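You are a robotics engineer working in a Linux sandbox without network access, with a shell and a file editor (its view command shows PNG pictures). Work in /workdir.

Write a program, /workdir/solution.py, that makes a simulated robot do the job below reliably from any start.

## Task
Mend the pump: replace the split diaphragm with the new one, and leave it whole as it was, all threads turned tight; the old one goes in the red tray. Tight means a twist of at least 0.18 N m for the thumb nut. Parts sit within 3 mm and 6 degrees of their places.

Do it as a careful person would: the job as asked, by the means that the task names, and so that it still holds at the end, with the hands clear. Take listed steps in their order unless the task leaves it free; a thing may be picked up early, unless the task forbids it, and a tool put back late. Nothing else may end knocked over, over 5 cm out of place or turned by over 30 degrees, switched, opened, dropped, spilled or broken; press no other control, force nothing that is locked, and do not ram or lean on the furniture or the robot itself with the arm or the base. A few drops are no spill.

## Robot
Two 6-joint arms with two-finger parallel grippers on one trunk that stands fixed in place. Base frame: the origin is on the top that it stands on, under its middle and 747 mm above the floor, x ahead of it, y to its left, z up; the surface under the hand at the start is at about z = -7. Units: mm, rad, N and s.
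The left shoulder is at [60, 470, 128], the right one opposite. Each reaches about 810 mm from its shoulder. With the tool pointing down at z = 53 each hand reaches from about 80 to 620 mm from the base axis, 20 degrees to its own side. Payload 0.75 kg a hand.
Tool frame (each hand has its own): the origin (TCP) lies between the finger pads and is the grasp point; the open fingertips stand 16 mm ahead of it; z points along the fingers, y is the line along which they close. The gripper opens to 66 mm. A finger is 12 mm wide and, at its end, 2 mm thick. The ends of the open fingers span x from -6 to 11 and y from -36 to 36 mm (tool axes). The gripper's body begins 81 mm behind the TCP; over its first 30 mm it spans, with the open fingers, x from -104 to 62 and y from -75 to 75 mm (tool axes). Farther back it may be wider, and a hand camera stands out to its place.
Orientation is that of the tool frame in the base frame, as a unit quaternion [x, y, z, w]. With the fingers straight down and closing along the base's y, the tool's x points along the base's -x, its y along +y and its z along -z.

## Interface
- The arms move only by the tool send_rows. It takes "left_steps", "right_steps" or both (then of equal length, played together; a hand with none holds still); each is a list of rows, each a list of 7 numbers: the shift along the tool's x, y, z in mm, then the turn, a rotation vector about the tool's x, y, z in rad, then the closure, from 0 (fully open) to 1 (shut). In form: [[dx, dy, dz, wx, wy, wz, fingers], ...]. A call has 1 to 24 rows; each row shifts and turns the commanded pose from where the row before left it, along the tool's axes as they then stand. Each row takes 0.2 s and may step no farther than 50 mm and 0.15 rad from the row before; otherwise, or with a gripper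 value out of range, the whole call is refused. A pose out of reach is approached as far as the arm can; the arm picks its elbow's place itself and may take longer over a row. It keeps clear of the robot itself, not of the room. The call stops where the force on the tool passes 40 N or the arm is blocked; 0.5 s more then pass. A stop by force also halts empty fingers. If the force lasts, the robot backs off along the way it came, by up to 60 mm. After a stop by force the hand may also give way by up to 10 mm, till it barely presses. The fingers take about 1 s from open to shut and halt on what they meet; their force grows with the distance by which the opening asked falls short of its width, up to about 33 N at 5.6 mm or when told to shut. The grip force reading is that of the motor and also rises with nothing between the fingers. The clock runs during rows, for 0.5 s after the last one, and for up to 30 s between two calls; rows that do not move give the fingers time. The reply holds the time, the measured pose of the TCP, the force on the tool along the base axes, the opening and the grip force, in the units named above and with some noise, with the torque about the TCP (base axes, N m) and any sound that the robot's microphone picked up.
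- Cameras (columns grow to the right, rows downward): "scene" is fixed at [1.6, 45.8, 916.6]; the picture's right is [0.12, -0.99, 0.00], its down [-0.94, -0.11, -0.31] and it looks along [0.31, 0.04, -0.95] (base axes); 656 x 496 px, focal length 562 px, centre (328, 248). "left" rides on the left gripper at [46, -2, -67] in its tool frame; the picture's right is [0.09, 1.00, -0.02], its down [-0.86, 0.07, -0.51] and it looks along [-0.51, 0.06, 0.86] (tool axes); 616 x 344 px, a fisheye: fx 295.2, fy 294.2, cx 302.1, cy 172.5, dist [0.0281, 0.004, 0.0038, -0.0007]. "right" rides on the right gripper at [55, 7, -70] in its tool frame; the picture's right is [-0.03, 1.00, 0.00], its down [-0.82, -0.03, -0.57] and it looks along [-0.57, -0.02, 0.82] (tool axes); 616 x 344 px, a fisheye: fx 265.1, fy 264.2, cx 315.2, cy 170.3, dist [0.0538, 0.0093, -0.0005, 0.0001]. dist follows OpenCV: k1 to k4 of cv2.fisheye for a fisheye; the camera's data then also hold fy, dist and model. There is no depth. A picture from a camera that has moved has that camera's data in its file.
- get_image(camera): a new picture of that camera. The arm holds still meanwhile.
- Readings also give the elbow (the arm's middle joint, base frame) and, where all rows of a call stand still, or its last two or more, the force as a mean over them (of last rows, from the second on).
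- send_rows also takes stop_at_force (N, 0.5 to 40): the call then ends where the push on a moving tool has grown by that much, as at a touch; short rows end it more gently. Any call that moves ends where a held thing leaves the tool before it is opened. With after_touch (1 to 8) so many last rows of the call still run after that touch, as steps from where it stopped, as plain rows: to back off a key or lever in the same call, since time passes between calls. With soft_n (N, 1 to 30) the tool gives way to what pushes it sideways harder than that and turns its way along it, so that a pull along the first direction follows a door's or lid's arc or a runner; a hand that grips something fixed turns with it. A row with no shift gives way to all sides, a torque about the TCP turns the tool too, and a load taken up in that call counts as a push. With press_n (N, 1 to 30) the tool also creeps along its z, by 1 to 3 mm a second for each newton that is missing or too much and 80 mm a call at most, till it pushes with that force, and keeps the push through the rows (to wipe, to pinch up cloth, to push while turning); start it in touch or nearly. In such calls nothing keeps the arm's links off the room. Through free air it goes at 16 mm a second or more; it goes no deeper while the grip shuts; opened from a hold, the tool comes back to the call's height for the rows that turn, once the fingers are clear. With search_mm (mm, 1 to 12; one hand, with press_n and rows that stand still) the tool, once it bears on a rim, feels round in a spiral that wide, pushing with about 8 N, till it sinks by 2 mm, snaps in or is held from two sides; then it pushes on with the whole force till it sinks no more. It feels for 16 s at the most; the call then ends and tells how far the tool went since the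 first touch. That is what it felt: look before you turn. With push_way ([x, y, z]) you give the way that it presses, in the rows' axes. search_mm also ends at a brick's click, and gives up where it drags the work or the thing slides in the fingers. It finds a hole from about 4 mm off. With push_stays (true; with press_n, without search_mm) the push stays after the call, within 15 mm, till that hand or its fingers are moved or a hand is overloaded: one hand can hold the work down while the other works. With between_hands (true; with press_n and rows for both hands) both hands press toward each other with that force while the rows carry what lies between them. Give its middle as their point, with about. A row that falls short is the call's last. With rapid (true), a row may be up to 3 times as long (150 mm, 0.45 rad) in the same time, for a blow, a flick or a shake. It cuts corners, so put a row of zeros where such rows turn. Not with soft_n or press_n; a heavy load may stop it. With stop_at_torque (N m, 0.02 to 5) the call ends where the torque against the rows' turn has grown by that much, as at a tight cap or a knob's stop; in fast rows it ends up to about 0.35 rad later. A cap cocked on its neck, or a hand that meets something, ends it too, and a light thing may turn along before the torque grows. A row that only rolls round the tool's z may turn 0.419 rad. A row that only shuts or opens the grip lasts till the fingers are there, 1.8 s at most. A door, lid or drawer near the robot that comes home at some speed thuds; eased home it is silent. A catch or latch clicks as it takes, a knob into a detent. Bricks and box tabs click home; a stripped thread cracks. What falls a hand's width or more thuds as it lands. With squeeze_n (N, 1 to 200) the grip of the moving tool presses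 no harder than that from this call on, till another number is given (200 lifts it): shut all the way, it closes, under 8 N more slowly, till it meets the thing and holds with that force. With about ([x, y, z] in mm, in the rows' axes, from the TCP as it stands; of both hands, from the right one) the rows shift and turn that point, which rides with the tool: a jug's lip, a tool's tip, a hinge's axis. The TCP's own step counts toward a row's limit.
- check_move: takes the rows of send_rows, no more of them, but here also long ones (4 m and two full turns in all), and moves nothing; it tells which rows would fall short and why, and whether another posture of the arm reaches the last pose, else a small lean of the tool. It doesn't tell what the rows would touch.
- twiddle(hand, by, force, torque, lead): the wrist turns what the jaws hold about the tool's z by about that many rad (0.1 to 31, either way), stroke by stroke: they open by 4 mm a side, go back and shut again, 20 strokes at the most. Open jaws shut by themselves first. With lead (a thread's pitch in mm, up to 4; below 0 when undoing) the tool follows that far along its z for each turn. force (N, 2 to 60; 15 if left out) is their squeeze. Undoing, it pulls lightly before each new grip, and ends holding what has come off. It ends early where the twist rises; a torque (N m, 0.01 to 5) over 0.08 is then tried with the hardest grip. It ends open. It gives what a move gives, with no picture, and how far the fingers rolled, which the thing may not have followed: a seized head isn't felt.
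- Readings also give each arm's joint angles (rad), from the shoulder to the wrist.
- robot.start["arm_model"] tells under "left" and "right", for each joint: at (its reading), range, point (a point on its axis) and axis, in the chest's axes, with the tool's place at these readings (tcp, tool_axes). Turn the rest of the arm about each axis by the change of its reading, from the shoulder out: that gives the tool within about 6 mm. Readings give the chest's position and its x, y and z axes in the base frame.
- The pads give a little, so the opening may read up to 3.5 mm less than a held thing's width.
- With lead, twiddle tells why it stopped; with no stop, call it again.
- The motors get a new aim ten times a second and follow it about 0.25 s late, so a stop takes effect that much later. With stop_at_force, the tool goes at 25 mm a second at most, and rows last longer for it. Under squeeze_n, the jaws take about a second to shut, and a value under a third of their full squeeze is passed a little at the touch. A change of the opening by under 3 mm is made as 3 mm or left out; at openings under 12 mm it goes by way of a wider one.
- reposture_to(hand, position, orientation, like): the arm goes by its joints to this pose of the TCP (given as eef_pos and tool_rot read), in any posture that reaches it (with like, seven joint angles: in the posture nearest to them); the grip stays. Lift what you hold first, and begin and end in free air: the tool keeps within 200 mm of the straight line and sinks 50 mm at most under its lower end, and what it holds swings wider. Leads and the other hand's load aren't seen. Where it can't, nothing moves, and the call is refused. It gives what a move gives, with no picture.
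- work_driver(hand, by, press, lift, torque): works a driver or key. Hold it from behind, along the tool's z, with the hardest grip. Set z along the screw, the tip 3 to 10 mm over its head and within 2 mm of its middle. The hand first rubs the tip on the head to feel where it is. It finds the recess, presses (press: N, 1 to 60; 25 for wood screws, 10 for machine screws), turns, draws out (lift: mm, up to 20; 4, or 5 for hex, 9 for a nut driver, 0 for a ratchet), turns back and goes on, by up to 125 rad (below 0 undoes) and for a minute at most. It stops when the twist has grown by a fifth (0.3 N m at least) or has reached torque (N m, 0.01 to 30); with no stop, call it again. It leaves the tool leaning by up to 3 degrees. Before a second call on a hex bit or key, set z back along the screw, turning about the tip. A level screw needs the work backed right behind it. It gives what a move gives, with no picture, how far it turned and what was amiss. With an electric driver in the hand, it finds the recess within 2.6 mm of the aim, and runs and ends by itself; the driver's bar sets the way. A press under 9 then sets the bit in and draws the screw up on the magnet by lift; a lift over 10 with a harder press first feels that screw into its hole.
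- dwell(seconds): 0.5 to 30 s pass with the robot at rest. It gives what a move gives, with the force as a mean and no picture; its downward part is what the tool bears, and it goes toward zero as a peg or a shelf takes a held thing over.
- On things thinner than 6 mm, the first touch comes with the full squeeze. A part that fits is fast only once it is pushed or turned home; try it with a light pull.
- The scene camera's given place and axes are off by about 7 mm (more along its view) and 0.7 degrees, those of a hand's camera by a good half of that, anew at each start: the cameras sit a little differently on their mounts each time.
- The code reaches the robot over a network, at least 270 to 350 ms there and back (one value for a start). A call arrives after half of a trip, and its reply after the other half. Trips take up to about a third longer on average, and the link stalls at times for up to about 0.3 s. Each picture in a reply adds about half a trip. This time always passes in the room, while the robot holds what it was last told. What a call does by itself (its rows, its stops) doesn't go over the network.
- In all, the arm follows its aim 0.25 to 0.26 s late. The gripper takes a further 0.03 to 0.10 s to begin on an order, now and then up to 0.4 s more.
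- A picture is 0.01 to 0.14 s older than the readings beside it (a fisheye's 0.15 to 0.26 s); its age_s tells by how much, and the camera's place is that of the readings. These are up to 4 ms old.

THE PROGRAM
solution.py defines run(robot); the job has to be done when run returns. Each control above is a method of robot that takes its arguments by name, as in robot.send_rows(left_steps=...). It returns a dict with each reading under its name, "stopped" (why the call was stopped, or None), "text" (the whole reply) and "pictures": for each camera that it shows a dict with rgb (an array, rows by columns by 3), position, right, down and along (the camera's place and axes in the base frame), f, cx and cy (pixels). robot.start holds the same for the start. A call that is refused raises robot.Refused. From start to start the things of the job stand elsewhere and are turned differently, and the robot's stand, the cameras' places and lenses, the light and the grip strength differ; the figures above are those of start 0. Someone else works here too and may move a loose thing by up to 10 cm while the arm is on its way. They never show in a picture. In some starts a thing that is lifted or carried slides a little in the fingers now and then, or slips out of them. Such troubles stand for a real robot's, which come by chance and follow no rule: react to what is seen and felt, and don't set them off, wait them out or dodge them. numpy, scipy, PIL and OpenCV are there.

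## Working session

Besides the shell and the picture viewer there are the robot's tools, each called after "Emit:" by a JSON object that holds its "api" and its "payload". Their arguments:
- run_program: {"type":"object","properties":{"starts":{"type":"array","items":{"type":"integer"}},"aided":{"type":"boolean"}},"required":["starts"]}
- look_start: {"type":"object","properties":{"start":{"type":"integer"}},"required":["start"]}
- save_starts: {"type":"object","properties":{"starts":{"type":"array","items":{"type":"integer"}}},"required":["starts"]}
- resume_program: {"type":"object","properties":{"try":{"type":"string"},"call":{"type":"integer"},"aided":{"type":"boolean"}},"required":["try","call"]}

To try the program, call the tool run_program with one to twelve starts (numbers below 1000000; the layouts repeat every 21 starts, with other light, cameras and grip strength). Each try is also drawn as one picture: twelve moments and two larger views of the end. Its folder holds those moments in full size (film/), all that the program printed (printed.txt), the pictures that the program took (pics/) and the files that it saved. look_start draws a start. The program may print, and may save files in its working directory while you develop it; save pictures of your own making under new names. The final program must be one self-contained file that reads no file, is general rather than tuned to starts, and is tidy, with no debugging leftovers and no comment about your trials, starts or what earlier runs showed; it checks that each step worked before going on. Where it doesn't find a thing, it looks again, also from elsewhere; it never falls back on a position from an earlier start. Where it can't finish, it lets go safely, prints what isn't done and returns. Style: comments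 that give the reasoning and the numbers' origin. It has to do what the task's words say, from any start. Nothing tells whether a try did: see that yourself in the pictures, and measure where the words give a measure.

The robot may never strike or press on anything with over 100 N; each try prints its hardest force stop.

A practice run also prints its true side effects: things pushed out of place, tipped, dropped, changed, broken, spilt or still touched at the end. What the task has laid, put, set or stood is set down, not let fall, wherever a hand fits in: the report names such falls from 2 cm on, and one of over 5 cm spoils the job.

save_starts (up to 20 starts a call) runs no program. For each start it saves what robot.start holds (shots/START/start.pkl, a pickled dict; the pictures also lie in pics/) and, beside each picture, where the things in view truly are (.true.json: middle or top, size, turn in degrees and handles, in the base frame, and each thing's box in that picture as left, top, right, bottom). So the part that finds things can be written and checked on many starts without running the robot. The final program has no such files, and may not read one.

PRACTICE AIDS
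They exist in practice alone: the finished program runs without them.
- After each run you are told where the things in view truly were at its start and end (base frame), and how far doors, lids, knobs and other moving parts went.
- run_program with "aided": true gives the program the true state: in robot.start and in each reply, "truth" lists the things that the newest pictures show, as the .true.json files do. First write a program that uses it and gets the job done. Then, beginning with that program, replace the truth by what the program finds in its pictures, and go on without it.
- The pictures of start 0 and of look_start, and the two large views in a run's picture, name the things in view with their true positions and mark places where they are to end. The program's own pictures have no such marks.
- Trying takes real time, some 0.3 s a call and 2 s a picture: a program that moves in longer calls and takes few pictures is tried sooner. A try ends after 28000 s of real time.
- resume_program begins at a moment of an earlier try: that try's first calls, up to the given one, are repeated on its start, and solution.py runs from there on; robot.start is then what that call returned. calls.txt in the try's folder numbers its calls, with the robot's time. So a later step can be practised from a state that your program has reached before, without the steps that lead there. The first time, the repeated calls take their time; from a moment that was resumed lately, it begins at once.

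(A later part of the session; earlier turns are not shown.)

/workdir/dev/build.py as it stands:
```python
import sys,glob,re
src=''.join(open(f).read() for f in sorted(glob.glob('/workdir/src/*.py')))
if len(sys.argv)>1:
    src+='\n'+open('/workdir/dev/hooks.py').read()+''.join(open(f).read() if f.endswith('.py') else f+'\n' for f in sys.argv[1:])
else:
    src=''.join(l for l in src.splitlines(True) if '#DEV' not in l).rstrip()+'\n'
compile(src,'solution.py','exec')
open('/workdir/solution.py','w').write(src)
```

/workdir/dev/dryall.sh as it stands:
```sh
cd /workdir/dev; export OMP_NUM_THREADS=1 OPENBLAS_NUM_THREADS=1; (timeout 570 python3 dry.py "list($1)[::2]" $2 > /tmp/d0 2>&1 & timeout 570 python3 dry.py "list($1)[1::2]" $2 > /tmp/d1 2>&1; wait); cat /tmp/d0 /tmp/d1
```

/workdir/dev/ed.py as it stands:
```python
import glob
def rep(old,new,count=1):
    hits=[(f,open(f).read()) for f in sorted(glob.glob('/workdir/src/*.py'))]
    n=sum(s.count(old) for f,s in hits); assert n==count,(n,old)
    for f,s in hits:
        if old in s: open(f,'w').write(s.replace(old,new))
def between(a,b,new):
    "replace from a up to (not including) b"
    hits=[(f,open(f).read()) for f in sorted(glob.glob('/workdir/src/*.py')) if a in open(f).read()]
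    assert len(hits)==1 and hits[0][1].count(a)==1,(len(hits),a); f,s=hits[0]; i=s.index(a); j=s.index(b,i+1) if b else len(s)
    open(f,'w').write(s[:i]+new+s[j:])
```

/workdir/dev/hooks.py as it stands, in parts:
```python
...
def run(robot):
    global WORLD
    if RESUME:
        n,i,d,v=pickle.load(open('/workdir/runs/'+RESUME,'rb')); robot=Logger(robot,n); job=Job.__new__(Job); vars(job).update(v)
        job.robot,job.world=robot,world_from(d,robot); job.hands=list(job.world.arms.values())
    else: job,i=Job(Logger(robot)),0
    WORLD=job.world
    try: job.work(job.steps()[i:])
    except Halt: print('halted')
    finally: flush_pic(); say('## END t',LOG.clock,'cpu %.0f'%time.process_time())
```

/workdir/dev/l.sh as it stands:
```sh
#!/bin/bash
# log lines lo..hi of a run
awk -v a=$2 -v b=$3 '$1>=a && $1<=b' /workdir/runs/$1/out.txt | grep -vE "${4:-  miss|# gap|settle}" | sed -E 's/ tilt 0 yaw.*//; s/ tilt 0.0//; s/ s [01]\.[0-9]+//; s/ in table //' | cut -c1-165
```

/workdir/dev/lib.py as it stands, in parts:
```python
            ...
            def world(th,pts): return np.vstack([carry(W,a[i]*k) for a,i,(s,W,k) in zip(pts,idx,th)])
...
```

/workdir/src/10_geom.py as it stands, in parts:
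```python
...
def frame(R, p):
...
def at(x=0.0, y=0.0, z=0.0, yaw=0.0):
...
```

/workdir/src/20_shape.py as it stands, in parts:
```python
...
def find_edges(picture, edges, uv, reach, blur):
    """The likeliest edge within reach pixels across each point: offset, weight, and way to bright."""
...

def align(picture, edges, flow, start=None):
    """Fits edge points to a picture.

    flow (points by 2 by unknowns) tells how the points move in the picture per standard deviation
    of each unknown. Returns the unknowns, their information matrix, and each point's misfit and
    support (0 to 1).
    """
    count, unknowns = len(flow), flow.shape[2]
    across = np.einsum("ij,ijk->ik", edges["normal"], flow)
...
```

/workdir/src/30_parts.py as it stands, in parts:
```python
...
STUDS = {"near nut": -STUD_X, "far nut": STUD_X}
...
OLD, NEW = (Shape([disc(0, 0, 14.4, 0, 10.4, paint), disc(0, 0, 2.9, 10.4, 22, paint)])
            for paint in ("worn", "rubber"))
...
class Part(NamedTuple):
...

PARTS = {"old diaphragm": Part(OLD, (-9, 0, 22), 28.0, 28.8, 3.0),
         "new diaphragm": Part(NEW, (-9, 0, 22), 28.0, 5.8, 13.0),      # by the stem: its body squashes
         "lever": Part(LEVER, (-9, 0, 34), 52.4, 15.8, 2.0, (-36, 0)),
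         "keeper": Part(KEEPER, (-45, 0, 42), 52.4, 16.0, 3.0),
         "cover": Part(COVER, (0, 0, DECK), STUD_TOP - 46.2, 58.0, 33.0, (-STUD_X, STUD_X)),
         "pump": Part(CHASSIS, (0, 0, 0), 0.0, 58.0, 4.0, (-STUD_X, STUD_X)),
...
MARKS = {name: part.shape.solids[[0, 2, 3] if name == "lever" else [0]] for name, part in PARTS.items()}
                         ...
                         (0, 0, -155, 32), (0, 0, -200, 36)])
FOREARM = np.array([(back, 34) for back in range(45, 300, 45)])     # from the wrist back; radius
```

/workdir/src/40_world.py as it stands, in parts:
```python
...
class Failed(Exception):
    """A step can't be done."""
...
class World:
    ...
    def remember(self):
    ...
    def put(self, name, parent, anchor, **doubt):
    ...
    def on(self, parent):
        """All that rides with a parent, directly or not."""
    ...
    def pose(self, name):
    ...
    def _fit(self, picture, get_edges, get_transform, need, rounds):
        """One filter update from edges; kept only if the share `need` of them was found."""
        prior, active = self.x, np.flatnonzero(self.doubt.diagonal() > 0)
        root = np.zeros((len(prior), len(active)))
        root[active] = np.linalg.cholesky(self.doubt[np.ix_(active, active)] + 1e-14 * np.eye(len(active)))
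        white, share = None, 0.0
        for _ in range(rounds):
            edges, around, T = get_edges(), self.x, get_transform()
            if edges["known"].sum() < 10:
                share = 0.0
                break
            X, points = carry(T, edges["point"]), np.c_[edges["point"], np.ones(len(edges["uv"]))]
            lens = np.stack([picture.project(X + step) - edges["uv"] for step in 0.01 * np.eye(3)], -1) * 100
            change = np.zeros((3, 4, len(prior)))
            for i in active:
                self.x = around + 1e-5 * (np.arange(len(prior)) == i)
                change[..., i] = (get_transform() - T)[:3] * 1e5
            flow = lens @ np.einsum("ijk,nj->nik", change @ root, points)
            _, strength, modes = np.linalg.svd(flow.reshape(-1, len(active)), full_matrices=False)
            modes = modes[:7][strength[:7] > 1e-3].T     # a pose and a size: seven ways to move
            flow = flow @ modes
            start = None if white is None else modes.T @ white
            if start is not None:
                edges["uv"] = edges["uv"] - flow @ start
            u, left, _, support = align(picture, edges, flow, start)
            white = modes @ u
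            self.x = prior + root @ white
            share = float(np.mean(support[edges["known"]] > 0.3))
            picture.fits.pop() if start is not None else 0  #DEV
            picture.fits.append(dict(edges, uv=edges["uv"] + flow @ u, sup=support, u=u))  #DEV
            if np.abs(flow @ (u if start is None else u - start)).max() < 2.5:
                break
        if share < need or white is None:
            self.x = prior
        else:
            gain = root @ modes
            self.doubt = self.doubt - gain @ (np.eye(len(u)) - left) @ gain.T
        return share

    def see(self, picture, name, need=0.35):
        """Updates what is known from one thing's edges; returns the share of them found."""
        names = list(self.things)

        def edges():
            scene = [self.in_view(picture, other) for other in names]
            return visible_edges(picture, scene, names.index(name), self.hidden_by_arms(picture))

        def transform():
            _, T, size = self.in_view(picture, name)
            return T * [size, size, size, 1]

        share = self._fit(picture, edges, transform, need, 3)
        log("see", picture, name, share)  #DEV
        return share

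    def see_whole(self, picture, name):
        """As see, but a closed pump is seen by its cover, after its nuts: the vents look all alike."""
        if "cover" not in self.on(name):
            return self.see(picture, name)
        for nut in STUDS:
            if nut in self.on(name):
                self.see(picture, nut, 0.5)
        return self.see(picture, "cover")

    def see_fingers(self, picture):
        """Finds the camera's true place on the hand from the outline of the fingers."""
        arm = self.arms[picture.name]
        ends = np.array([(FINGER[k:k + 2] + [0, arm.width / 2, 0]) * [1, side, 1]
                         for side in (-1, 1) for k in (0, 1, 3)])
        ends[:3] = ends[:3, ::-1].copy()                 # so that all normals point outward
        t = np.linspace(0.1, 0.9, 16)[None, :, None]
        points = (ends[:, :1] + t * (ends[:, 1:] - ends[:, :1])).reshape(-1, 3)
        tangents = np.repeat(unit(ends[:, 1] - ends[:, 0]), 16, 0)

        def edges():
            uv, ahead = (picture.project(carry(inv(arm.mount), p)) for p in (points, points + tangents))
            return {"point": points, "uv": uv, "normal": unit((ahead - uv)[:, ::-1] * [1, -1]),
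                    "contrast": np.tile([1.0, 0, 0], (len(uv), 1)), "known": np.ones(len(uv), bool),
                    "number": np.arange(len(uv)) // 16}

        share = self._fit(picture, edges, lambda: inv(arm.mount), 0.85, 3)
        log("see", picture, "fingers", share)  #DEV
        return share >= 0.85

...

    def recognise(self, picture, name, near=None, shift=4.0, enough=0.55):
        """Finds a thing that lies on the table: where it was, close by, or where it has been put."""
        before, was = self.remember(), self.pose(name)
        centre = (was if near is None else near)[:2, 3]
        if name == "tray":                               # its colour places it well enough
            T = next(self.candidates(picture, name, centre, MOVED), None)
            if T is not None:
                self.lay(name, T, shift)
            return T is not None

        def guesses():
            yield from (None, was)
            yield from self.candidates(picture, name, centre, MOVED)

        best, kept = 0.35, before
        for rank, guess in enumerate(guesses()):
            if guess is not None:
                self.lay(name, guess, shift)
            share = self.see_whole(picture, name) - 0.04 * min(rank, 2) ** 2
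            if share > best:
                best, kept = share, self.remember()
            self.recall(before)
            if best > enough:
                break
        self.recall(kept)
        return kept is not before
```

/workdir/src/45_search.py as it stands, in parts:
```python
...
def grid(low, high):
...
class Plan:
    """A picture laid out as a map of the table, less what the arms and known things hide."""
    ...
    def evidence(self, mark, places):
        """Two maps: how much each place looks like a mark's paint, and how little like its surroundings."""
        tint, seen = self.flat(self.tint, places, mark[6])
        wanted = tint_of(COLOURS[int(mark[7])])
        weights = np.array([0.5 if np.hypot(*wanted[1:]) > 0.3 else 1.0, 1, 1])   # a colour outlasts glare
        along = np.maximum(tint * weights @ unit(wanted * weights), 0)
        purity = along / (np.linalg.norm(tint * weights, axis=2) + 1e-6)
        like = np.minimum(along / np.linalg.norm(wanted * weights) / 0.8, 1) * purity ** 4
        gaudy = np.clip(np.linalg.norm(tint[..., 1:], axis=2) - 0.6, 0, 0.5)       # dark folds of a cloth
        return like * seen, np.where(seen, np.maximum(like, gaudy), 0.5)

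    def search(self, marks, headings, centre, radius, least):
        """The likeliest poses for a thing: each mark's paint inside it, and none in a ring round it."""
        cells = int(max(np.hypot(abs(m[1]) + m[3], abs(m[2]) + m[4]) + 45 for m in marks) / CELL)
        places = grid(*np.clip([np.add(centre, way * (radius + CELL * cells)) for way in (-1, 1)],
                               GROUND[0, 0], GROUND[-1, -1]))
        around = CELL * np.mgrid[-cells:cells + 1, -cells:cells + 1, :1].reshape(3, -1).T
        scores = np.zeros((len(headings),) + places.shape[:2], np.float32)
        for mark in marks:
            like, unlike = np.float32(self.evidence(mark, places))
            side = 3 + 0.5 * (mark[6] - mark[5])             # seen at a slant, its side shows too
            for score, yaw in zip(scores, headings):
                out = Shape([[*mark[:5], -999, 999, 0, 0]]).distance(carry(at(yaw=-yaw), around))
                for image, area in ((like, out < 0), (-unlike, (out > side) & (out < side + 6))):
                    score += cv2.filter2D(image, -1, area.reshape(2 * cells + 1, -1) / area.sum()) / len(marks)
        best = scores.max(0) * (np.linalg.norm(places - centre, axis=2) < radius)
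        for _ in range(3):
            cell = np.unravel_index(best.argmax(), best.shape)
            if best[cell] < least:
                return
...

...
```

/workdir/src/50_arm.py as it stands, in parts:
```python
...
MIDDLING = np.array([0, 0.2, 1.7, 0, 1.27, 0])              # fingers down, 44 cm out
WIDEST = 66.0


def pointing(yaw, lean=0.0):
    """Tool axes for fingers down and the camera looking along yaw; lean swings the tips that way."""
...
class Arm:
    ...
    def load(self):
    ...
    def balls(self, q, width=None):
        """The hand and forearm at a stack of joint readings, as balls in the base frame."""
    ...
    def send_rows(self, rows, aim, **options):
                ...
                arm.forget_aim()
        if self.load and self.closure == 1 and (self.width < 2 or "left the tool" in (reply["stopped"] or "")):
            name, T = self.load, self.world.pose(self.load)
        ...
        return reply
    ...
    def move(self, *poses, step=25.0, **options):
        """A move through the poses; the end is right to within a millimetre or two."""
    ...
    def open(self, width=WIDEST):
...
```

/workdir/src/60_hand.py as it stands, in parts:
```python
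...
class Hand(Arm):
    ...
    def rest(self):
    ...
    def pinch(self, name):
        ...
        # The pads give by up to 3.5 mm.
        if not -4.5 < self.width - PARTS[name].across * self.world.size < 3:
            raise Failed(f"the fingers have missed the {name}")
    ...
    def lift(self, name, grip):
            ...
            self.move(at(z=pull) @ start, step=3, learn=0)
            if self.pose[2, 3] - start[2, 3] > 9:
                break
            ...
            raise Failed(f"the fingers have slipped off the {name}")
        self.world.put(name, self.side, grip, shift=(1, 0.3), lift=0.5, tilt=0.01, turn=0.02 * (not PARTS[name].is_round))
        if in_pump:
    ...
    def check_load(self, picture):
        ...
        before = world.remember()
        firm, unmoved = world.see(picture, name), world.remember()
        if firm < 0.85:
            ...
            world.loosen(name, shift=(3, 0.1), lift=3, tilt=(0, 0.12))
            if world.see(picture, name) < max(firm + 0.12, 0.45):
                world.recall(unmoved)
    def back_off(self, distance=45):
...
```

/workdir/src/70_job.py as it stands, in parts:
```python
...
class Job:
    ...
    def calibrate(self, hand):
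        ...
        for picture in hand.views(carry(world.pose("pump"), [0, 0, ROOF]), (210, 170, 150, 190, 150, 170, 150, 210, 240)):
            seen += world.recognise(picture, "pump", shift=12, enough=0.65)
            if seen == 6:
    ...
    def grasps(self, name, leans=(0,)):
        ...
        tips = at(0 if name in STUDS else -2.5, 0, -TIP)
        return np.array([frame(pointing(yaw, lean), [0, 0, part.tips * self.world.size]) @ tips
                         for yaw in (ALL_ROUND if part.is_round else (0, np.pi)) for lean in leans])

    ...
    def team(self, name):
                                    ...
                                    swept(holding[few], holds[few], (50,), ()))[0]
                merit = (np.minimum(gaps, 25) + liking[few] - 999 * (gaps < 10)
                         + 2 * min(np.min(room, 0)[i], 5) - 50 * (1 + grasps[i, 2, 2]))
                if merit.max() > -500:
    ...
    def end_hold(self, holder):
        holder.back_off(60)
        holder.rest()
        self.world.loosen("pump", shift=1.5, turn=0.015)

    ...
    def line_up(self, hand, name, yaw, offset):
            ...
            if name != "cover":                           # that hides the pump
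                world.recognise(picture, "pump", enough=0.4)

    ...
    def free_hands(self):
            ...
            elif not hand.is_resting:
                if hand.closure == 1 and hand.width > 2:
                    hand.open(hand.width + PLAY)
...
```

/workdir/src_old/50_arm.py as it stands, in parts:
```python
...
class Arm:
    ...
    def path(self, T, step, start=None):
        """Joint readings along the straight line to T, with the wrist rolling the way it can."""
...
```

```bash
cd /workdir/dev && python3 - <<'E'
from ed import *
rep('''Part(OLD, (-9, 0, 22), 28.0, 28.8, 3.0),''','''Part(OLD, (-9, 0, 22), 28.0, 5.8, 13.0),''')
rep('''                share = 0.0
                break
''','''                share = np.nan
                break
''')
rep('''            share = float(np.mean(support[edges["known"]] > 0.3))
''','''            share = share_found(picture, edges, edges["uv"] + flow @ u)
''')
rep("if share < need or white is None:","if not share >= need:")
rep('''def align(picture''','''def share_found(picture, edges, uv):
    """How many of the edges that should be plain lie at uv. Glare can turn a contrast round, so any counts."""
    found = np.zeros(len(uv), bool)
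    for known in (edges["known"], found.copy()):
        offset, weight, _ = find_edges(picture, dict(edges, known=known), uv, 2, 0.8)
        found |= (weight > 0) & (abs(offset) < 1.1)
    return found[edges["known"]].mean()


def align(picture''')
rep("def see(self, picture, name, need=0.35):","def see(self, picture, name, need=0.5):")
between('''    def see_whole(self''','''    def see_fingers''','''    def see_whole(self, picture, name):
        """As see, but a closed pump is seen by its nuts and then its cover, whose vents look all alike."""
        outside = [part for part in (*STUDS, "cover") if part in self.on(name)]
        shares = np.array([self.see(picture, part, 0.6 if part in STUDS else 0.5) for part in outside or [name]])
        return 0.0 if np.isnan(shares).all() else np.nanmean(shares)

''')
rep("shift=4.0, enough=0.55)","shift=4.0, enough=0.7)")
rep("best, kept = 0.35, before","best, kept = 0.5, before")
rep("- 0.04 * min(rank, 2) ** 2","- 0.04 * min(rank, 2)")
rep("enough=0.65","enough=0.78",2)
rep('''"pump", enough=0.4)''','''"pump", enough=0.55)''',2)
rep("if world.see(picture, name) < max(firm + 0.12, 0.45):","if not world.see(picture, name) > max(firm + 0.12, 0.6):")
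rep('''            return T is not None

''','''            return T is not None or Plan(self, picture, [name]).filled(MARKS[name][0], was) > 0.8

''')
rep('''        return like * seen, np.where(seen, np.maximum(like, gaudy), 0.5)
''','''        return like * seen, np.where(seen, np.maximum(like, gaudy), 0.5), seen

    def filled(self, mark, T):
        """How much of what shows of a mark at T has the mark's paint."""
        inside = grid(-0.8 * np.array(mark[3:5]), 0.8 * np.array(mark[3:5]))
        like, _, seen = self.evidence(mark, inside @ T[:2, :2].T + T[:2, 3])
        return (like > 0.5).sum() / max(seen.sum(), 0.15 * seen.size)
''')
rep("like, unlike = np.float32(self.evidence(mark, places))","like, unlike, _ = np.float32(self.evidence(mark, places))")
rep('''        return np.array([frame(pointing(yaw, lean), [0, 0, part.tips * self.world.size]) @ tips
''','''        closed = name == "pump" and set(STUDS) <= set(self.world.on(name))      # then its cover can bear it
        return np.array([frame(pointing(yaw, lean), [0, 0, (part.tips + 33 * closed) * self.world.size]) @ tips
''')
E
cd .. && python3 dev/build.py "MAXFAIL=2;RESUME='037_start0/ck_10.pkl'" && bash dev/dryall.sh "[4,15]" 2>&1 | cut -c1-250; grep -h "STEP 1[01]\|STEP 8" runs/037*/out.txt; dev/l.sh 037_start1 25 48
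```

```text
4 [330.  84.] -82 n:l18/5 f:r27/13 k:l24/14 o:l29/13 n:l18/5 f:r27/13 569 139 37s
15 [342.  74.] -154 MOVE[218.  48.]-45 n:l25/13 f:r27/14 k:l27/19 o:r23/18 n:l25/13 f:r27/14 MOVE[342.  74.]-154 623 149 46s
266 ## STEP 8 take the keeper out t 577.2 cpu 31
330 ## STEP 10 take the old diaphragm out t 712.1 cpu 43
361 ## STEP 11 put the old diaphragm in the tray t 790.2 cpu 53
322 ## STEP 8 take the keeper out t 632.3 cpu 34
263 ## STEP 8 take the keeper out t 567.8 cpu 31
321 ## STEP 10 take the old diaphragm out t 699.6 cpu 44
348 ## STEP 11 put the old diaphragm in the tray t 769.5 cpu 55
271 ## STEP 8 take the keeper out t 591.6 cpu 31
333 ## STEP 10 take the old diaphragm out t 729.3 cpu 42
363 ## STEP 11 put the old diaphragm in the tray t 807.1 cpu 52
25    see near nut 0.64 |u| 1.0 at [159.4 252.4  56.7] yaw -52.8 in pump [-67.8  -0.1  61.4] | err [3.4 0.4 0.1]
25    see far nut 0.54 |u| 0.8 at [239.9 146.5  57.7] yaw -52.7 in pump [67.8 -0.  62.6] | err [ 1.9  0.5 -0.9]
25    see cover 0.77 |u| 1.1 at [199.6 199.2   8.1] yaw -52.4 in pump [ 0.  0. 12.] | err [ 2.6  0.2 -0.7]
25 # search 0.61 [386. 252.] -106.0
25 # search 0.72 [216. -32.] -6.0
25 # search 0.65 [208. 480.] -90.0
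25 ## STEP 1 get both hands to the pump t 52.7 cpu 10
26 # team far nut right 13.85 26.48 0.0 0.3 [-66.6  -0.   72.5]
26 # team near nut left 14.39 26.49 0.0 0.3 [66.6  0.  72.5]
26 # team keeper left 19.77 25.25 0.3 0.55 [25.5 -0.  46.7]
26 # team old diaphragm right 18.76 25.05 0.3 0.8 [43.1  0.  47.9]
26 # move pump [170.  78.] -20.0
27 66.4s l open<reach_for 2 [219.5 238.5 139.1] F [ 2.3 -4.1 -1.2] Mz 0.09 w 65.9  
28 72.0s l go<reach_for 24 [209.9 215.8 109.3] F [-3.3  6.5 -1.9] Mz 0.1 w 65.9  
29 76.8s l go<reach_for 20 [200.6 198.1  86.6] F [-2.5  4.6 -1.3] Mz 0.03 w 65.9  
30    see near nut 0.00 |u| 0.0 at [159.1 251.8  56.5] yaw -52.4 in pump [-67.8  -0.1  61.4] | err [ 3.1 -0.2 -0.1]
30    see far nut 0.56 |u| 0.3 at [240.2 146.5  57.7] yaw -52.4 in pump [67.9 -0.  62.6] | err [ 2.2  0.5 -0.9]
30    see cover 0.96 |u| 1.0 at [199.7 199.2   8.4] yaw -52.4 in pump [ 0.  0. 12.] | err [ 2.7  0.2 -0.4]
31 79.4s l move<reach_for 7 [201.8 197.7  39.1] F [0.2 0.7 2.3] Mz 0.03 w 65.9  
32    see near nut 0.00 |u| 0.0 at [159.1 251.7  56.8] yaw -52.4 in pump [-67.8  -0.1  61.4] | err [ 3.1 -0.3  0.2]
32    see far nut 0.04 |u| 0.4 at [240.2 146.5  57.9] yaw -52.4 in pump [67.9 -0.1 62.5] | err [ 2.2  0.5 -0.7]
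32    see cover 0.85 |u| 1.4 at [199.7 199.1   8.5] yaw -52.4 in pump [ 0.  0. 12.] | err [ 2.7  0.1 -0.3]
33 81.9s l move<reach_for 6 [200.4 198.   17. ] F [-3.1  2.9  1.4] Mz -0.01 w 65.9  
36 86.1s l open<pinch 2 [201.8 196.9  16.8] F [ 0.9 -0.4  5.8] Mz -0.02 w 56.6  
37 88.3s l move<lift 7 [201.  198.   24.4] F [ 2.7 -5.4 -8.8] Mz -0.01 w 56.6  
38 90.5s l move<lift 7 [201.7 198.1  33. ] F [  0.7  -2.2 -10.4] Mz 0.04 w 56.6  
39 92.1s l move<draw_clear 4 [201.9 199.8  36.3] F [ 1.5 -1.3 -9.3] Mz 0.01 w 56.6  
40    see pump 0.00 |u| 0.0 at [200.  202.6  16. ] yaw -53.1 tilt 2.0 in left [ 3.  -0.  20.1] | err [ 3.   0.2 -1.1] tilt 2 yaw -52.0
40    see pump 0.00 |u| 0.0 at [200.  202.6  16. ] yaw -53.1 tilt 2.0 in left [ 3.  -0.  20.1] | err [ 3.   0.2 -1.1] tilt 2 yaw -52.0
41 95.0s l go<set_down 8 [172.6  77.6  49.9] F [-0.3  6.  -4.9] Mz -0.07 w 56.6  
42    see pump 0.00 |u| 0.0 at [169.9  78.9  29.3] yaw -20.0 tilt 0.2 in left [ 3.  -0.  20.1] | err [ 2.5  0.8 -0.8]
42    see pump 0.00 |u| 0.0 at [169.9  78.9  29.3] yaw -20.0 tilt 0.2 in left [ 3.  -0.  20.1] | err [ 2.5  0.8 -0.8]
43 97.4s l move<set_down 6 [172.8  77.5  18.5] F [-0.2  5.5 -3.7] Mz 0.03 w 56.6  
44 99.2s l sink<touch_down 5 [172.7  77.9  17.2] F [-3.2  6.9 -1. ] Mz -0.07 w 56.6  
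45 101.0s l press<set_down 5 [172.7  78.   17.1] F [-0.6  0.  -2.7] Mz 0.01 w 56.6  
46 102.4s l open<set_down 2 [172.7  78.   17.1] F [-0.9  0.2 -3.5] Mz -0.01 w 65.9  
47 104.6s l move<back_off 7 [173.1  76.7  64.1] F [-0.9  0.5 -3.1] Mz 0.0 w 65.9  
48    see near nut 0.00 |u| 0.0 at [107.6 101.8  56.9] yaw -20.1 in pump [-67.8  -0.1  61.4] | err [2.6 0.8 0.3]
48    see far nut 0.57 |u| 0.6 at [232.3  56.4  58. ] yaw -20.0 in pump [67.9 -0.  62.5] | err [ 1.3 -0.6 -0.6]
48    see cover 0.60 |u| 2.3 at [169.9  79.1   8.5] yaw -19.5 in pump [ 0.  0. 12.] | err [ 1.9  0.1 -0.3]
```

```bash
cd /workdir/dev && python3 - <<'E'
from ed import *
rep("firm, unmoved = world.see(picture, name), world.remember()","firm, unmoved = world.see_whole(picture, name), world.remember()")
rep("if not world.see(picture, name) > max(firm + 0.12, 0.6):","if world.see_whole(picture, name) < max(firm + 0.12, 0.6):")
s=open('hooks.py').read()
s=s.replace('''    if RESUME:
        n,i,d,v=pickle.load(open('/workdir/runs/'+RESUME,'rb')); robot''','''    if robot.start['clock']>0:
        import glob
        def off(f):
            try: A=pickle.load(open(f,'rb'))[2]['arms']; return round(sum(np.abs(A[s]['read'][:3,3]-robot.start[s+'_eef_pos']).sum() for s in A),1)
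            except Exception: return 1e9
        f=min(sorted(glob.glob('/workdir/runs/*/ck_*.pkl'),key=os.path.getmtime)[-1500:],key=off); print('resume',f[14:],off(f))
        n,i,d,v=pickle.load(open(f,'rb')); robot''')
open('hooks.py','w').write(s)
E
cd .. && python3 dev/build.py "MAXFAIL=2"
```

```text
(no output)
```

Emit:
{"api": "resume_program", "payload": {"try": "037_start0", "call": 330, "aided": true}}

```text
start 0: the program ran to its end; ended at 860 s after 68 calls; force stops 0; side effects: ap diaphragm is still touched; picture: runs/038_start0/film.png
truly, at the start (base frame, mm): air pump middle [225.0, 37.0, 27.0], turned -74.0 degrees; pump cover middle [226.0, 32.0, 27.0], turned -74.0 degrees; new diaphragm middle [301.0, 301.0, 4.0], turned 143.0 degrees; thumb nut middle [208.0, 93.0, 57.0], turned -32.0 degrees; thumb nut middle [244.0, -30.0, 58.0], turned -79.0 degrees; scrap top [379.0, -33.0, -3.0], turned 60.0 degrees; red tray middle [379.0, -33.0, 3.0], turned 60.0 degrees; air pump leaflet middle [590.0, 83.0, 126.0], turned -101.0 degrees; spares board middle [410.0, 329.0, -3.0], turned -56.0 degrees; teal t-shirt middle [294.0, -407.0, 28.0], its own corners (two of the hem, then the upper outer ends) [[305.0, -472.0, -6.0], [270.0, -411.0, -6.0], [329.0, -307.0, -6.0], [338.0, -393.0, -6.0]], the middle of its top edge [319.0, -397.0, 70.0], 17% lying open
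truly, at the end (base frame, mm): air pump middle [217.0, 32.0, 27.0], turned -70.0 degrees; magnet arm middle [77.0, 199.0, 0.0], turned -135.0 degrees; pump cover middle [310.0, 179.0, 16.0], turned -45.0 degrees; new diaphragm middle [289.0, 306.0, 17.0], turned 140.0 degrees; arm keeper middle [99.0, 149.0, 0.0], turned 90.0 degrees; thumb nut middle [149.0, 199.0, -1.0], turned -136.0 degrees; thumb nut middle [202.0, -154.0, -1.0], turned 119.0 degrees; split diaphragm middle [379.0, -40.0, 7.0], turned -6.0 degrees; scrap top [379.0, -33.0, -3.0], turned 60.0 degrees; spares board middle [410.0, 329.0, -3.0], turned -56.0 degrees; teal t-shirt middle [294.0, -407.0, 28.0], its own corners (two of the hem, then the upper outer ends) [[305.0, -472.0, -6.0], [270.0, -411.0, -6.0], [329.0, -307.0, -6.0], [338.0, -393.0, -6.0]], the middle of its top edge [319.0, -397.0, 70.0], 17% lying open; orange towel middle [527.0, 546.0, 14.0], its own corners [[439.0, 575.0, -6.0], [459.0, 478.0, -6.0], [515.0, 425.0, -4.0], [634.0, 597.0, -6.0]], 23% lying open; red tray middle [379.0, -33.0, 3.0], turned 60.0 degrees; air pump leaflet middle [590.0, 83.0, 126.0], turned -101.0 degrees; temple leaflet middle [153.0, -945.0, 126.0], turned -103.0 degrees; sponge filter leaflet middle [352.0, -992.0, 126.0], turned -103.0 degrees
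resume 037_start0/ck_10.pkl 1.0
389 the fingers have slipped off the new diaphragm
398 the fingers have slipped off the new diaphragm
halted
```

```bash
cd /workdir; dev/l.sh 038_start0 348 398 "  miss|rest|settle"; ls runs/038_start0/ov; grep -h "n:" /dev/null; python3 dev/mont.py view/a.jpg 3 0.45 $(ls runs/038_start0/ov/* | tail -11)
```

```text
348 753.7s r go<reach_for 24 [238.9  53.1 225.2] F [0.9 1.3 1.8] Mz -0.02 w 21.1  
349 756.0s r go<reach_for 7 [238.6  48.2 100.6] F [-2.4 -6.1 -0.4] Mz 0.0 w 21.1  
350    see pump 0.74 |u| 0.6 at [219.4  28.4  -5. ] yaw -69.7 | err [-0.5  1.7  1.4]
351 758.7s r move<reach_for 6 [228.   42.   58.9] F [-4.  -9.3 -0.8] Mz -0.01 w 21.1  
352    see pump 0.74 |u| 1.1 at [219.6  28.5  -5.1] yaw -69.7 | err [-0.3  1.7  1.2]
353 761.1s r move<reach_for 5 [224.7  39.3  42.4] F [10.  17.4  5.9] Mz -0.01 w 20.8  
353 # gap [-2.2  1.3 -0.1]
354 # gap [-1.7  1.   0.1]
355 # gap [ 0.8 -0.1  0. ]
356 765.7s r open<pinch 2 [222.4  40.5  43.1] F [ 5.6  8.5 11.6] Mz -0.04 w 4.2  
357 768.0s r move<lift 7 [221.7  39.9  47.5] F [ 3.9 10.7  1.1] Mz 0.01 w 4.2  ['heard: pop']
358 770.4s r move<lift 8 [220.3  41.1  60.1] F [ 3.8  8.3 -0.7] Mz -0.02 w 4.2  
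359 772.8s r move<draw_clear 8 [217.9  42.1  92. ] F [-1.9 -4.7 -4.1] Mz -0.05 w 4.2  
360    see old diaphragm 0.68 |u| 0.6 at [212.6  39.6  65. ] yaw 35.4 tilt 3.4 in right [-1.3 -0.  27.7] | err [-0.6  1.   2.4] tilt 4 yaw -70.0
360    see old diaphragm 0.77 |u| 0.5 at [212.8  39.7  64.1] yaw 35.4 tilt 3.3 in right [-1.8 -0.1 28.6] | err [-0.4  1.2  1.4] tilt 4 yaw -70.0
361 775.2s l press<back_off 5 [229.5 -22.1  54.9] F [-1.3 10.8  3.6] Mz -0.18 w 0.0  
362 777.7s l move<back_off 8 [197.  -51.3  89.1] F [ 0.1  9.7 -3.6] Mz -0.14 w 0.0  
363 783.9s r go<go 24 [ 385.1 -452.2  228.9] F [10.3  0.5  1.4] Mz -0.06 w 4.2  
364 786.8s r go<go 10 [ 259.5 -583.3  222.6] F [ 5.7 -2.4  1.8] Mz -0.03 w 4.2  
365 792.5s l go<go 24 [378.5 459.9 184.3] F [10.6 -2.1  2.9] Mz -0.01 w 0.0  
366 795.8s l go<go 12 [258.2 584.  221.9] F [5.  2.2 2.2] Mz -0.03 w 0.0  
366 ## STEP 11 put the old diaphragm in the tray t 795.8 cpu 8
367 801.7s r go<views 24 [250.8  13.3 210.1] F [-3.  -8.1 -1.7] Mz 0.04 w 4.2  
368 804.2s r go<views 8 [250.1   7.6  89.1] F [0.5 3.  2.6] Mz -0.06 w 4.2  
369 # search 0.63 [380. -34.] -126.0
370 807.5s r go<set_down 8 [381.4 -29.2  61.6] F [ -6.5 -10.6  -0.4] Mz 0.05 w 4.2  
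371    see old diaphragm 0.81 |u| 0.5 at [382.2 -36.6  34.5] yaw 99.0 tilt 0.4 in right [-1.5 -0.1 27.9] | err [1.2 2.5 2.8] tilt 1 yaw -6.0
371    see old diaphragm 0.90 |u| 1.0 at [382.  -35.8  33.4] yaw 99.0 tilt 5.2 in right [-2.5  0.  28.7] | err [1.2 2.3 1.7] tilt 1 yaw -6.0
372 810.8s r move<set_down 7 [379.8 -29.4  26.6] F [1.3 1.8 0.7] Mz 0.04 w 4.2  
373 812.6s r sink<touch_down 5 [379.7 -29.4  26.6] F [ -9.6 -15.5   3.2] Mz 0.05 w 4.2  
374 814.4s r press<set_down 5 [379.4 -29.8  27.8] F [ -8.  -12.9  -1.9] Mz 0.02 w 4.2  
375 815.9s r open<set_down 2 [379.1 -29.7  27.9] F [-2.  -3.7  0.3] Mz -0.04 w 21.4  
376 818.1s r move<back_off 7 [377.4 -17.   70. ] F [-2.6 -5.6 -3.2] Mz 0.0 w 21.4  
377    see old diaphragm 0.65 |u| 0.7 at [380.4 -36.6  -4.8] yaw 98.7 | err [ 1.4  3.4 -1.5]
377 ## STEP 12 fit the new diaphragm t 818.1 cpu 10
380 829.4s l open<reach_for 2 [258.3 583.9 221.8] F [-0.2  0.   0.2] Mz -0.05 w 21.1  
381 832.3s l go<reach_for 10 [301.3 296.2  93.9] F [ 2.8 -1.6  2.4] Mz 0.01 w 21.1  
382    see new diaphragm 1.00 |u| 1.0 at [299.9 302.   -5.1] yaw -90.0 | err [-1.1  1.   1.2]
383 835.2s l move<reach_for 7 [301.  302.3  46.4] F [ 0.8 -0.6  3.4] Mz 0.05 w 21.1  
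384    see new diaphragm 1.00 |u| 0.4 at [300.  302.1  -5.5] yaw -90.0 | err [-1.   1.1  0.9]
385 837.9s l move<reach_for 6 [301.8 303.   22.7] F [-1.9  1.3  0.6] Mz -0.05 w 21.1  
385 # gap [ 0.4 -2.2  0.1]
386 # gap [ 0.6 -0.8  1. ]
387 # gap [-0.9  0.1 -0.6]
388 842.5s l open<pinch 2 [303.  300.8  23.4] F [-4.5  2.1  0.9] Mz 0.01 w 1.6  
389 844.8s l move<lift 7 [303.5 300.6  35.4] F [ 1.2 -0.3 -4.6] Mz -0.01 w 1.6  
389 # FAILED the fingers have slipped off the new diaphragm
390 847.3s l move<back_off 8 [302.6 299.3  94.9] F [ 4.  -2.4 -1.8] Mz -0.05 w 1.6  
391 849.0s l open<reach_for 2 [302.6 299.3  95. ] F [ 1.8  0.2 -3.3] Mz 0.05 w 21.8  
392 850.5s l go<reach_for 3 [301.8 298.7  93. ] F [ 7.1 -5.1 -0.5] Mz 0.01 w 21.8  
393    see new diaphragm 0.15 |u| 0.3 at [300.  302.1  -5.5] yaw -90.0 | err [11.  -2.9  0.9]
393    see new diaphragm 1.00 |u| 3.1 at [288.9 305.6  -5.4] yaw -90.0 | err [-0.1  0.6  0.9]
394 853.3s l move<reach_for 7 [292.  304.9  46.1] F [ 3.2 -0.8  3.2] Mz 0.01 w 21.8  
395    see new diaphragm 0.98 |u| 0.4 at [288.9 305.6  -5.3] yaw -90.0 | err [-0.1  0.6  1.1]
396 855.9s l move<reach_for 6 [290.8 304.9  23.4] F [ 0.1 -1.1  1.8] Mz 0.06 w 21.8  
396 # gap [ 0.4 -0.6 -0.5]
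397 857.6s l open<pinch 2 [291.  304.7  23.4] F [ 2.6 -1.6  2.3] Mz 0.0 w 1.6  
398 859.8s l move<lift 7 [290.6 305.7  35.8] F [-2.1  1.9 -4.8] Mz -0.02 w 1.6  
398 # FAILED the fingers have slipped off the new diaphragm
398 ## END t 859.8 cpu 10
0333.jpg
0335.jpg
0350.jpg
0352.jpg
0360.jpg
0369.jpg
0371.jpg
0377.jpg
0382.jpg
0384.jpg
0393.jpg
0395.jpg
```

View /workdir/view/a.jpg

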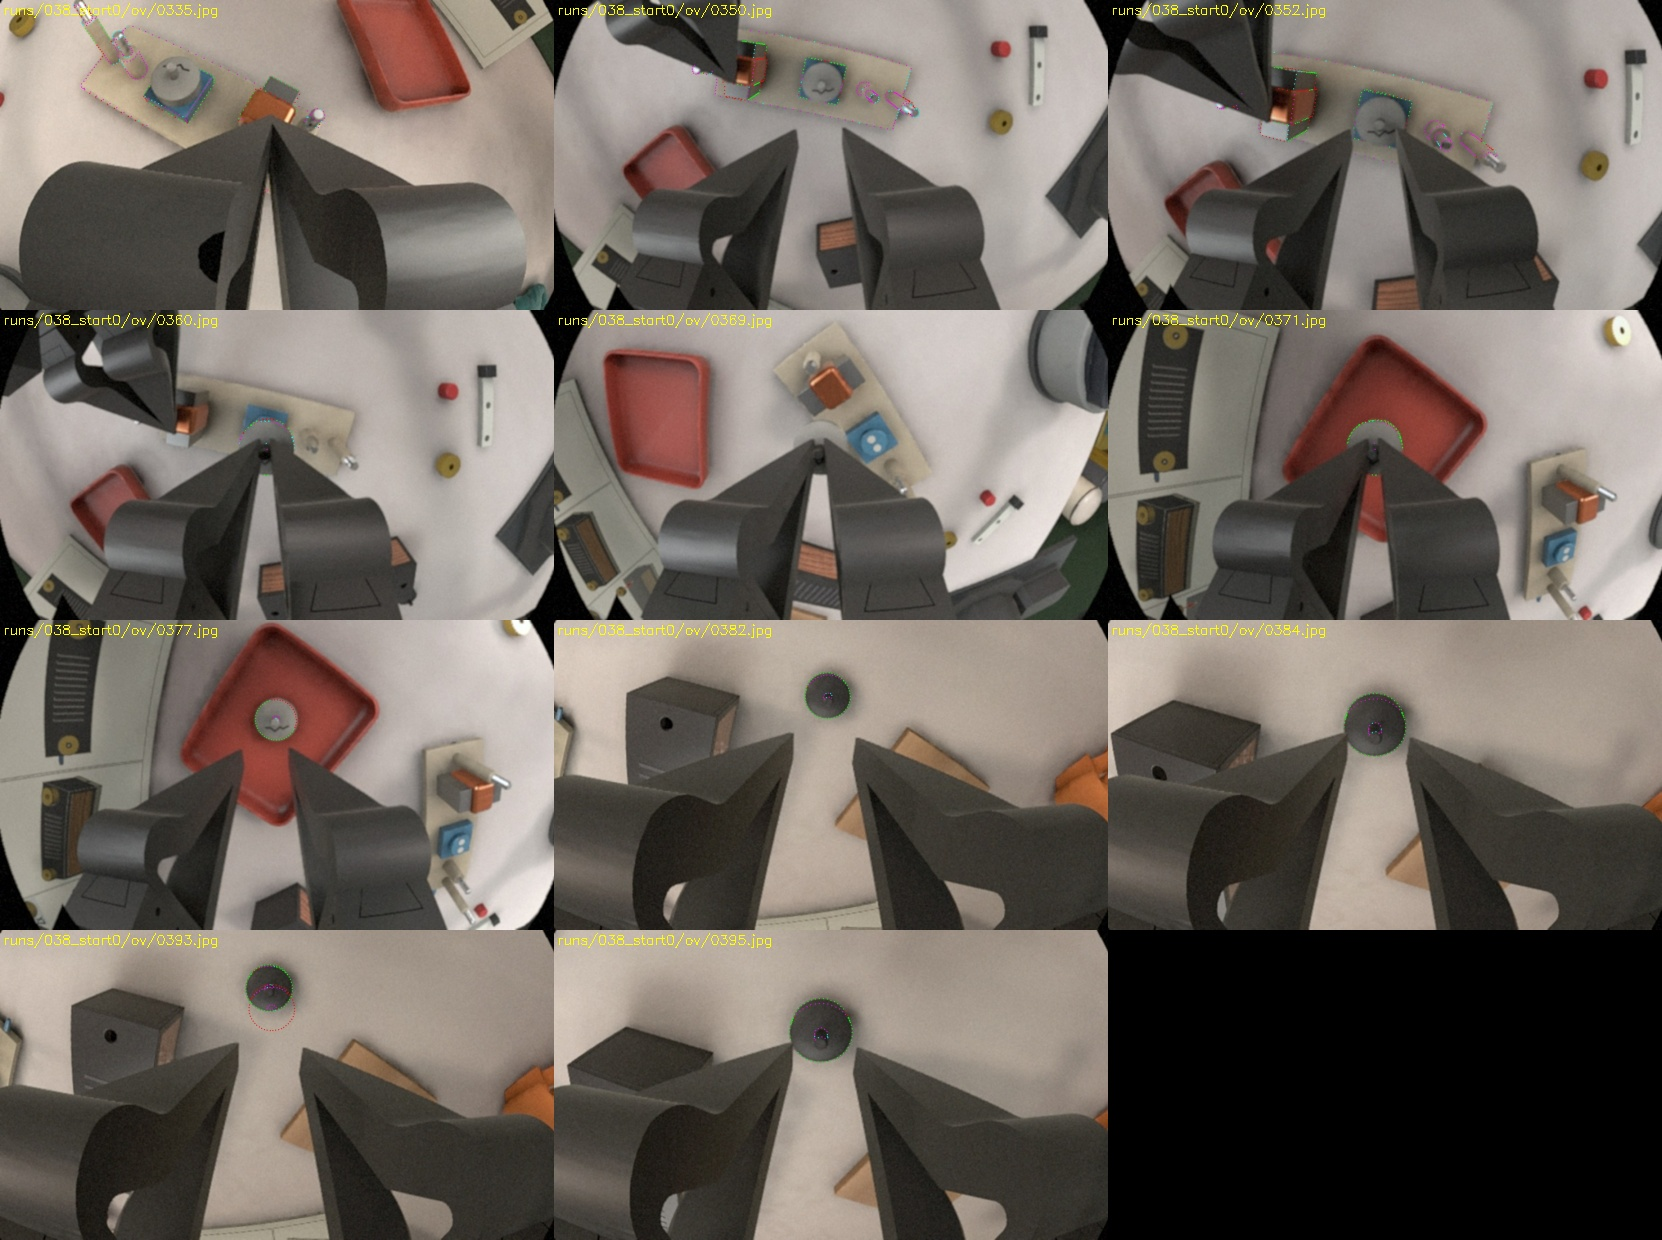

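```bash
cd /workdir/dev && python3 - <<'E'
from ed import *
rep("WIDEST = 66.0\n","WIDEST = 66.0\nEMPTY = 0.5                        # shut fingers read 0; on a squashed rubber stem, about 1.5\n")
rep("(self.width < 2 or","(self.width < EMPTY or")
between('''            if self.pose[2, 3] - start[2, 3] > 9:''','''        self.world.put(name, self.side, grip''','''            risen = self.pose[2, 3] - start[2, 3] > 9
            if risen:
                break
        if not risen or self.width < EMPTY:
            self.move(at(z=12 * risen) @ start, learn=0)
            raise Failed(f"the {name} does not come up with the fingers")
''')
rep("if not -4.5 < self.width - PARTS[name].across * self.world.size < 3:","if self.width < EMPTY or not -5 < self.width - PARTS[name].across * self.world.size < 3:")
rep("if hand.closure == 1 and hand.width > 2:","if hand.closure == 1 and not hand.pressing:")
rep('''        holder.back_off(60)
        holder.rest()
''','''        holder.back_off(60)
''')
rep('''                merit = (np.minimum(gaps, 25) + liking[few] - 999 * (gaps < 10)
''','''                crossed = (holding[few, WRIST, 1] - balls[0][i, WRIST, 1]) * worker.pivots[0, 1] > 0
                merit = (np.minimum(gaps, 25) + liking[few] - 999 * (gaps < 10) - 10 * crossed
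''')
rep("# from the wrist back; radius\n","# from the wrist back; radius\nWRIST = -1 - len(FOREARM)                                           # its place among an arm's balls\n")
E
cd .. && python3 dev/build.py "MAXFAIL=2"
```

```text
(no output)
```

Emit:
{"api": "resume_program", "payload": {"try": "038_start0", "call": 377, "aided": true}}

```text
start 0: the program ran to its end; ended at 1271 s after 220 calls; force stops 0; side effects: none; picture: runs/039_start0/film.png
truly, at the start (base frame, mm): air pump middle [225.0, 37.0, 27.0], turned -74.0 degrees; pump cover middle [226.0, 32.0, 27.0], turned -74.0 degrees; new diaphragm middle [301.0, 301.0, 4.0], turned 143.0 degrees; thumb nut middle [208.0, 93.0, 57.0], turned -32.0 degrees; thumb nut middle [244.0, -30.0, 58.0], turned -79.0 degrees; scrap top [379.0, -33.0, -3.0], turned 60.0 degrees; red tray middle [379.0, -33.0, 3.0], turned 60.0 degrees; air pump leaflet middle [590.0, 83.0, 126.0], turned -101.0 degrees; spares board middle [410.0, 329.0, -3.0], turned -56.0 degrees; teal t-shirt middle [294.0, -407.0, 28.0], its own corners (two of the hem, then the upper outer ends) [[305.0, -472.0, -6.0], [270.0, -411.0, -6.0], [329.0, -307.0, -6.0], [338.0, -393.0, -6.0]], the middle of its top edge [319.0, -397.0, 70.0], 17% lying open
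truly, at the end (base frame, mm): air pump middle [207.0, 35.0, 27.0], turned -78.0 degrees; pump cover middle [209.0, 30.0, 27.0], turned -78.0 degrees; thumb nut middle [195.0, 92.0, 56.0], turned 103.0 degrees; thumb nut middle [202.0, -154.0, -1.0], turned 119.0 degrees; split diaphragm middle [379.0, -40.0, 7.0], turned -6.0 degrees; scrap top [379.0, -33.0, -3.0], turned 60.0 degrees; red tray middle [379.0, -33.0, 3.0], turned 60.0 degrees; orange towel middle [527.0, 546.0, 14.0], its own corners [[439.0, 575.0, -6.0], [459.0, 478.0, -6.0], [515.0, 425.0, -4.0], [634.0, 597.0, -6.0]], 23% lying open; spares board middle [410.0, 329.0, -3.0], turned -56.0 degrees; air pump leaflet middle [590.0, 83.0, 126.0], turned -101.0 degrees; teal t-shirt middle [294.0, -407.0, 28.0], its own corners (two of the hem, then the upper outer ends) [[305.0, -472.0, -6.0], [270.0, -411.0, -6.0], [329.0, -307.0, -6.0], [338.0, -393.0, -6.0]], the middle of its top edge [319.0, -397.0, 70.0], 17% lying open
resume 038_start0/ck_12.pkl 1.5
591 the left hand can't get at the far nut
597 the left hand can't get at the far nut
halted
```

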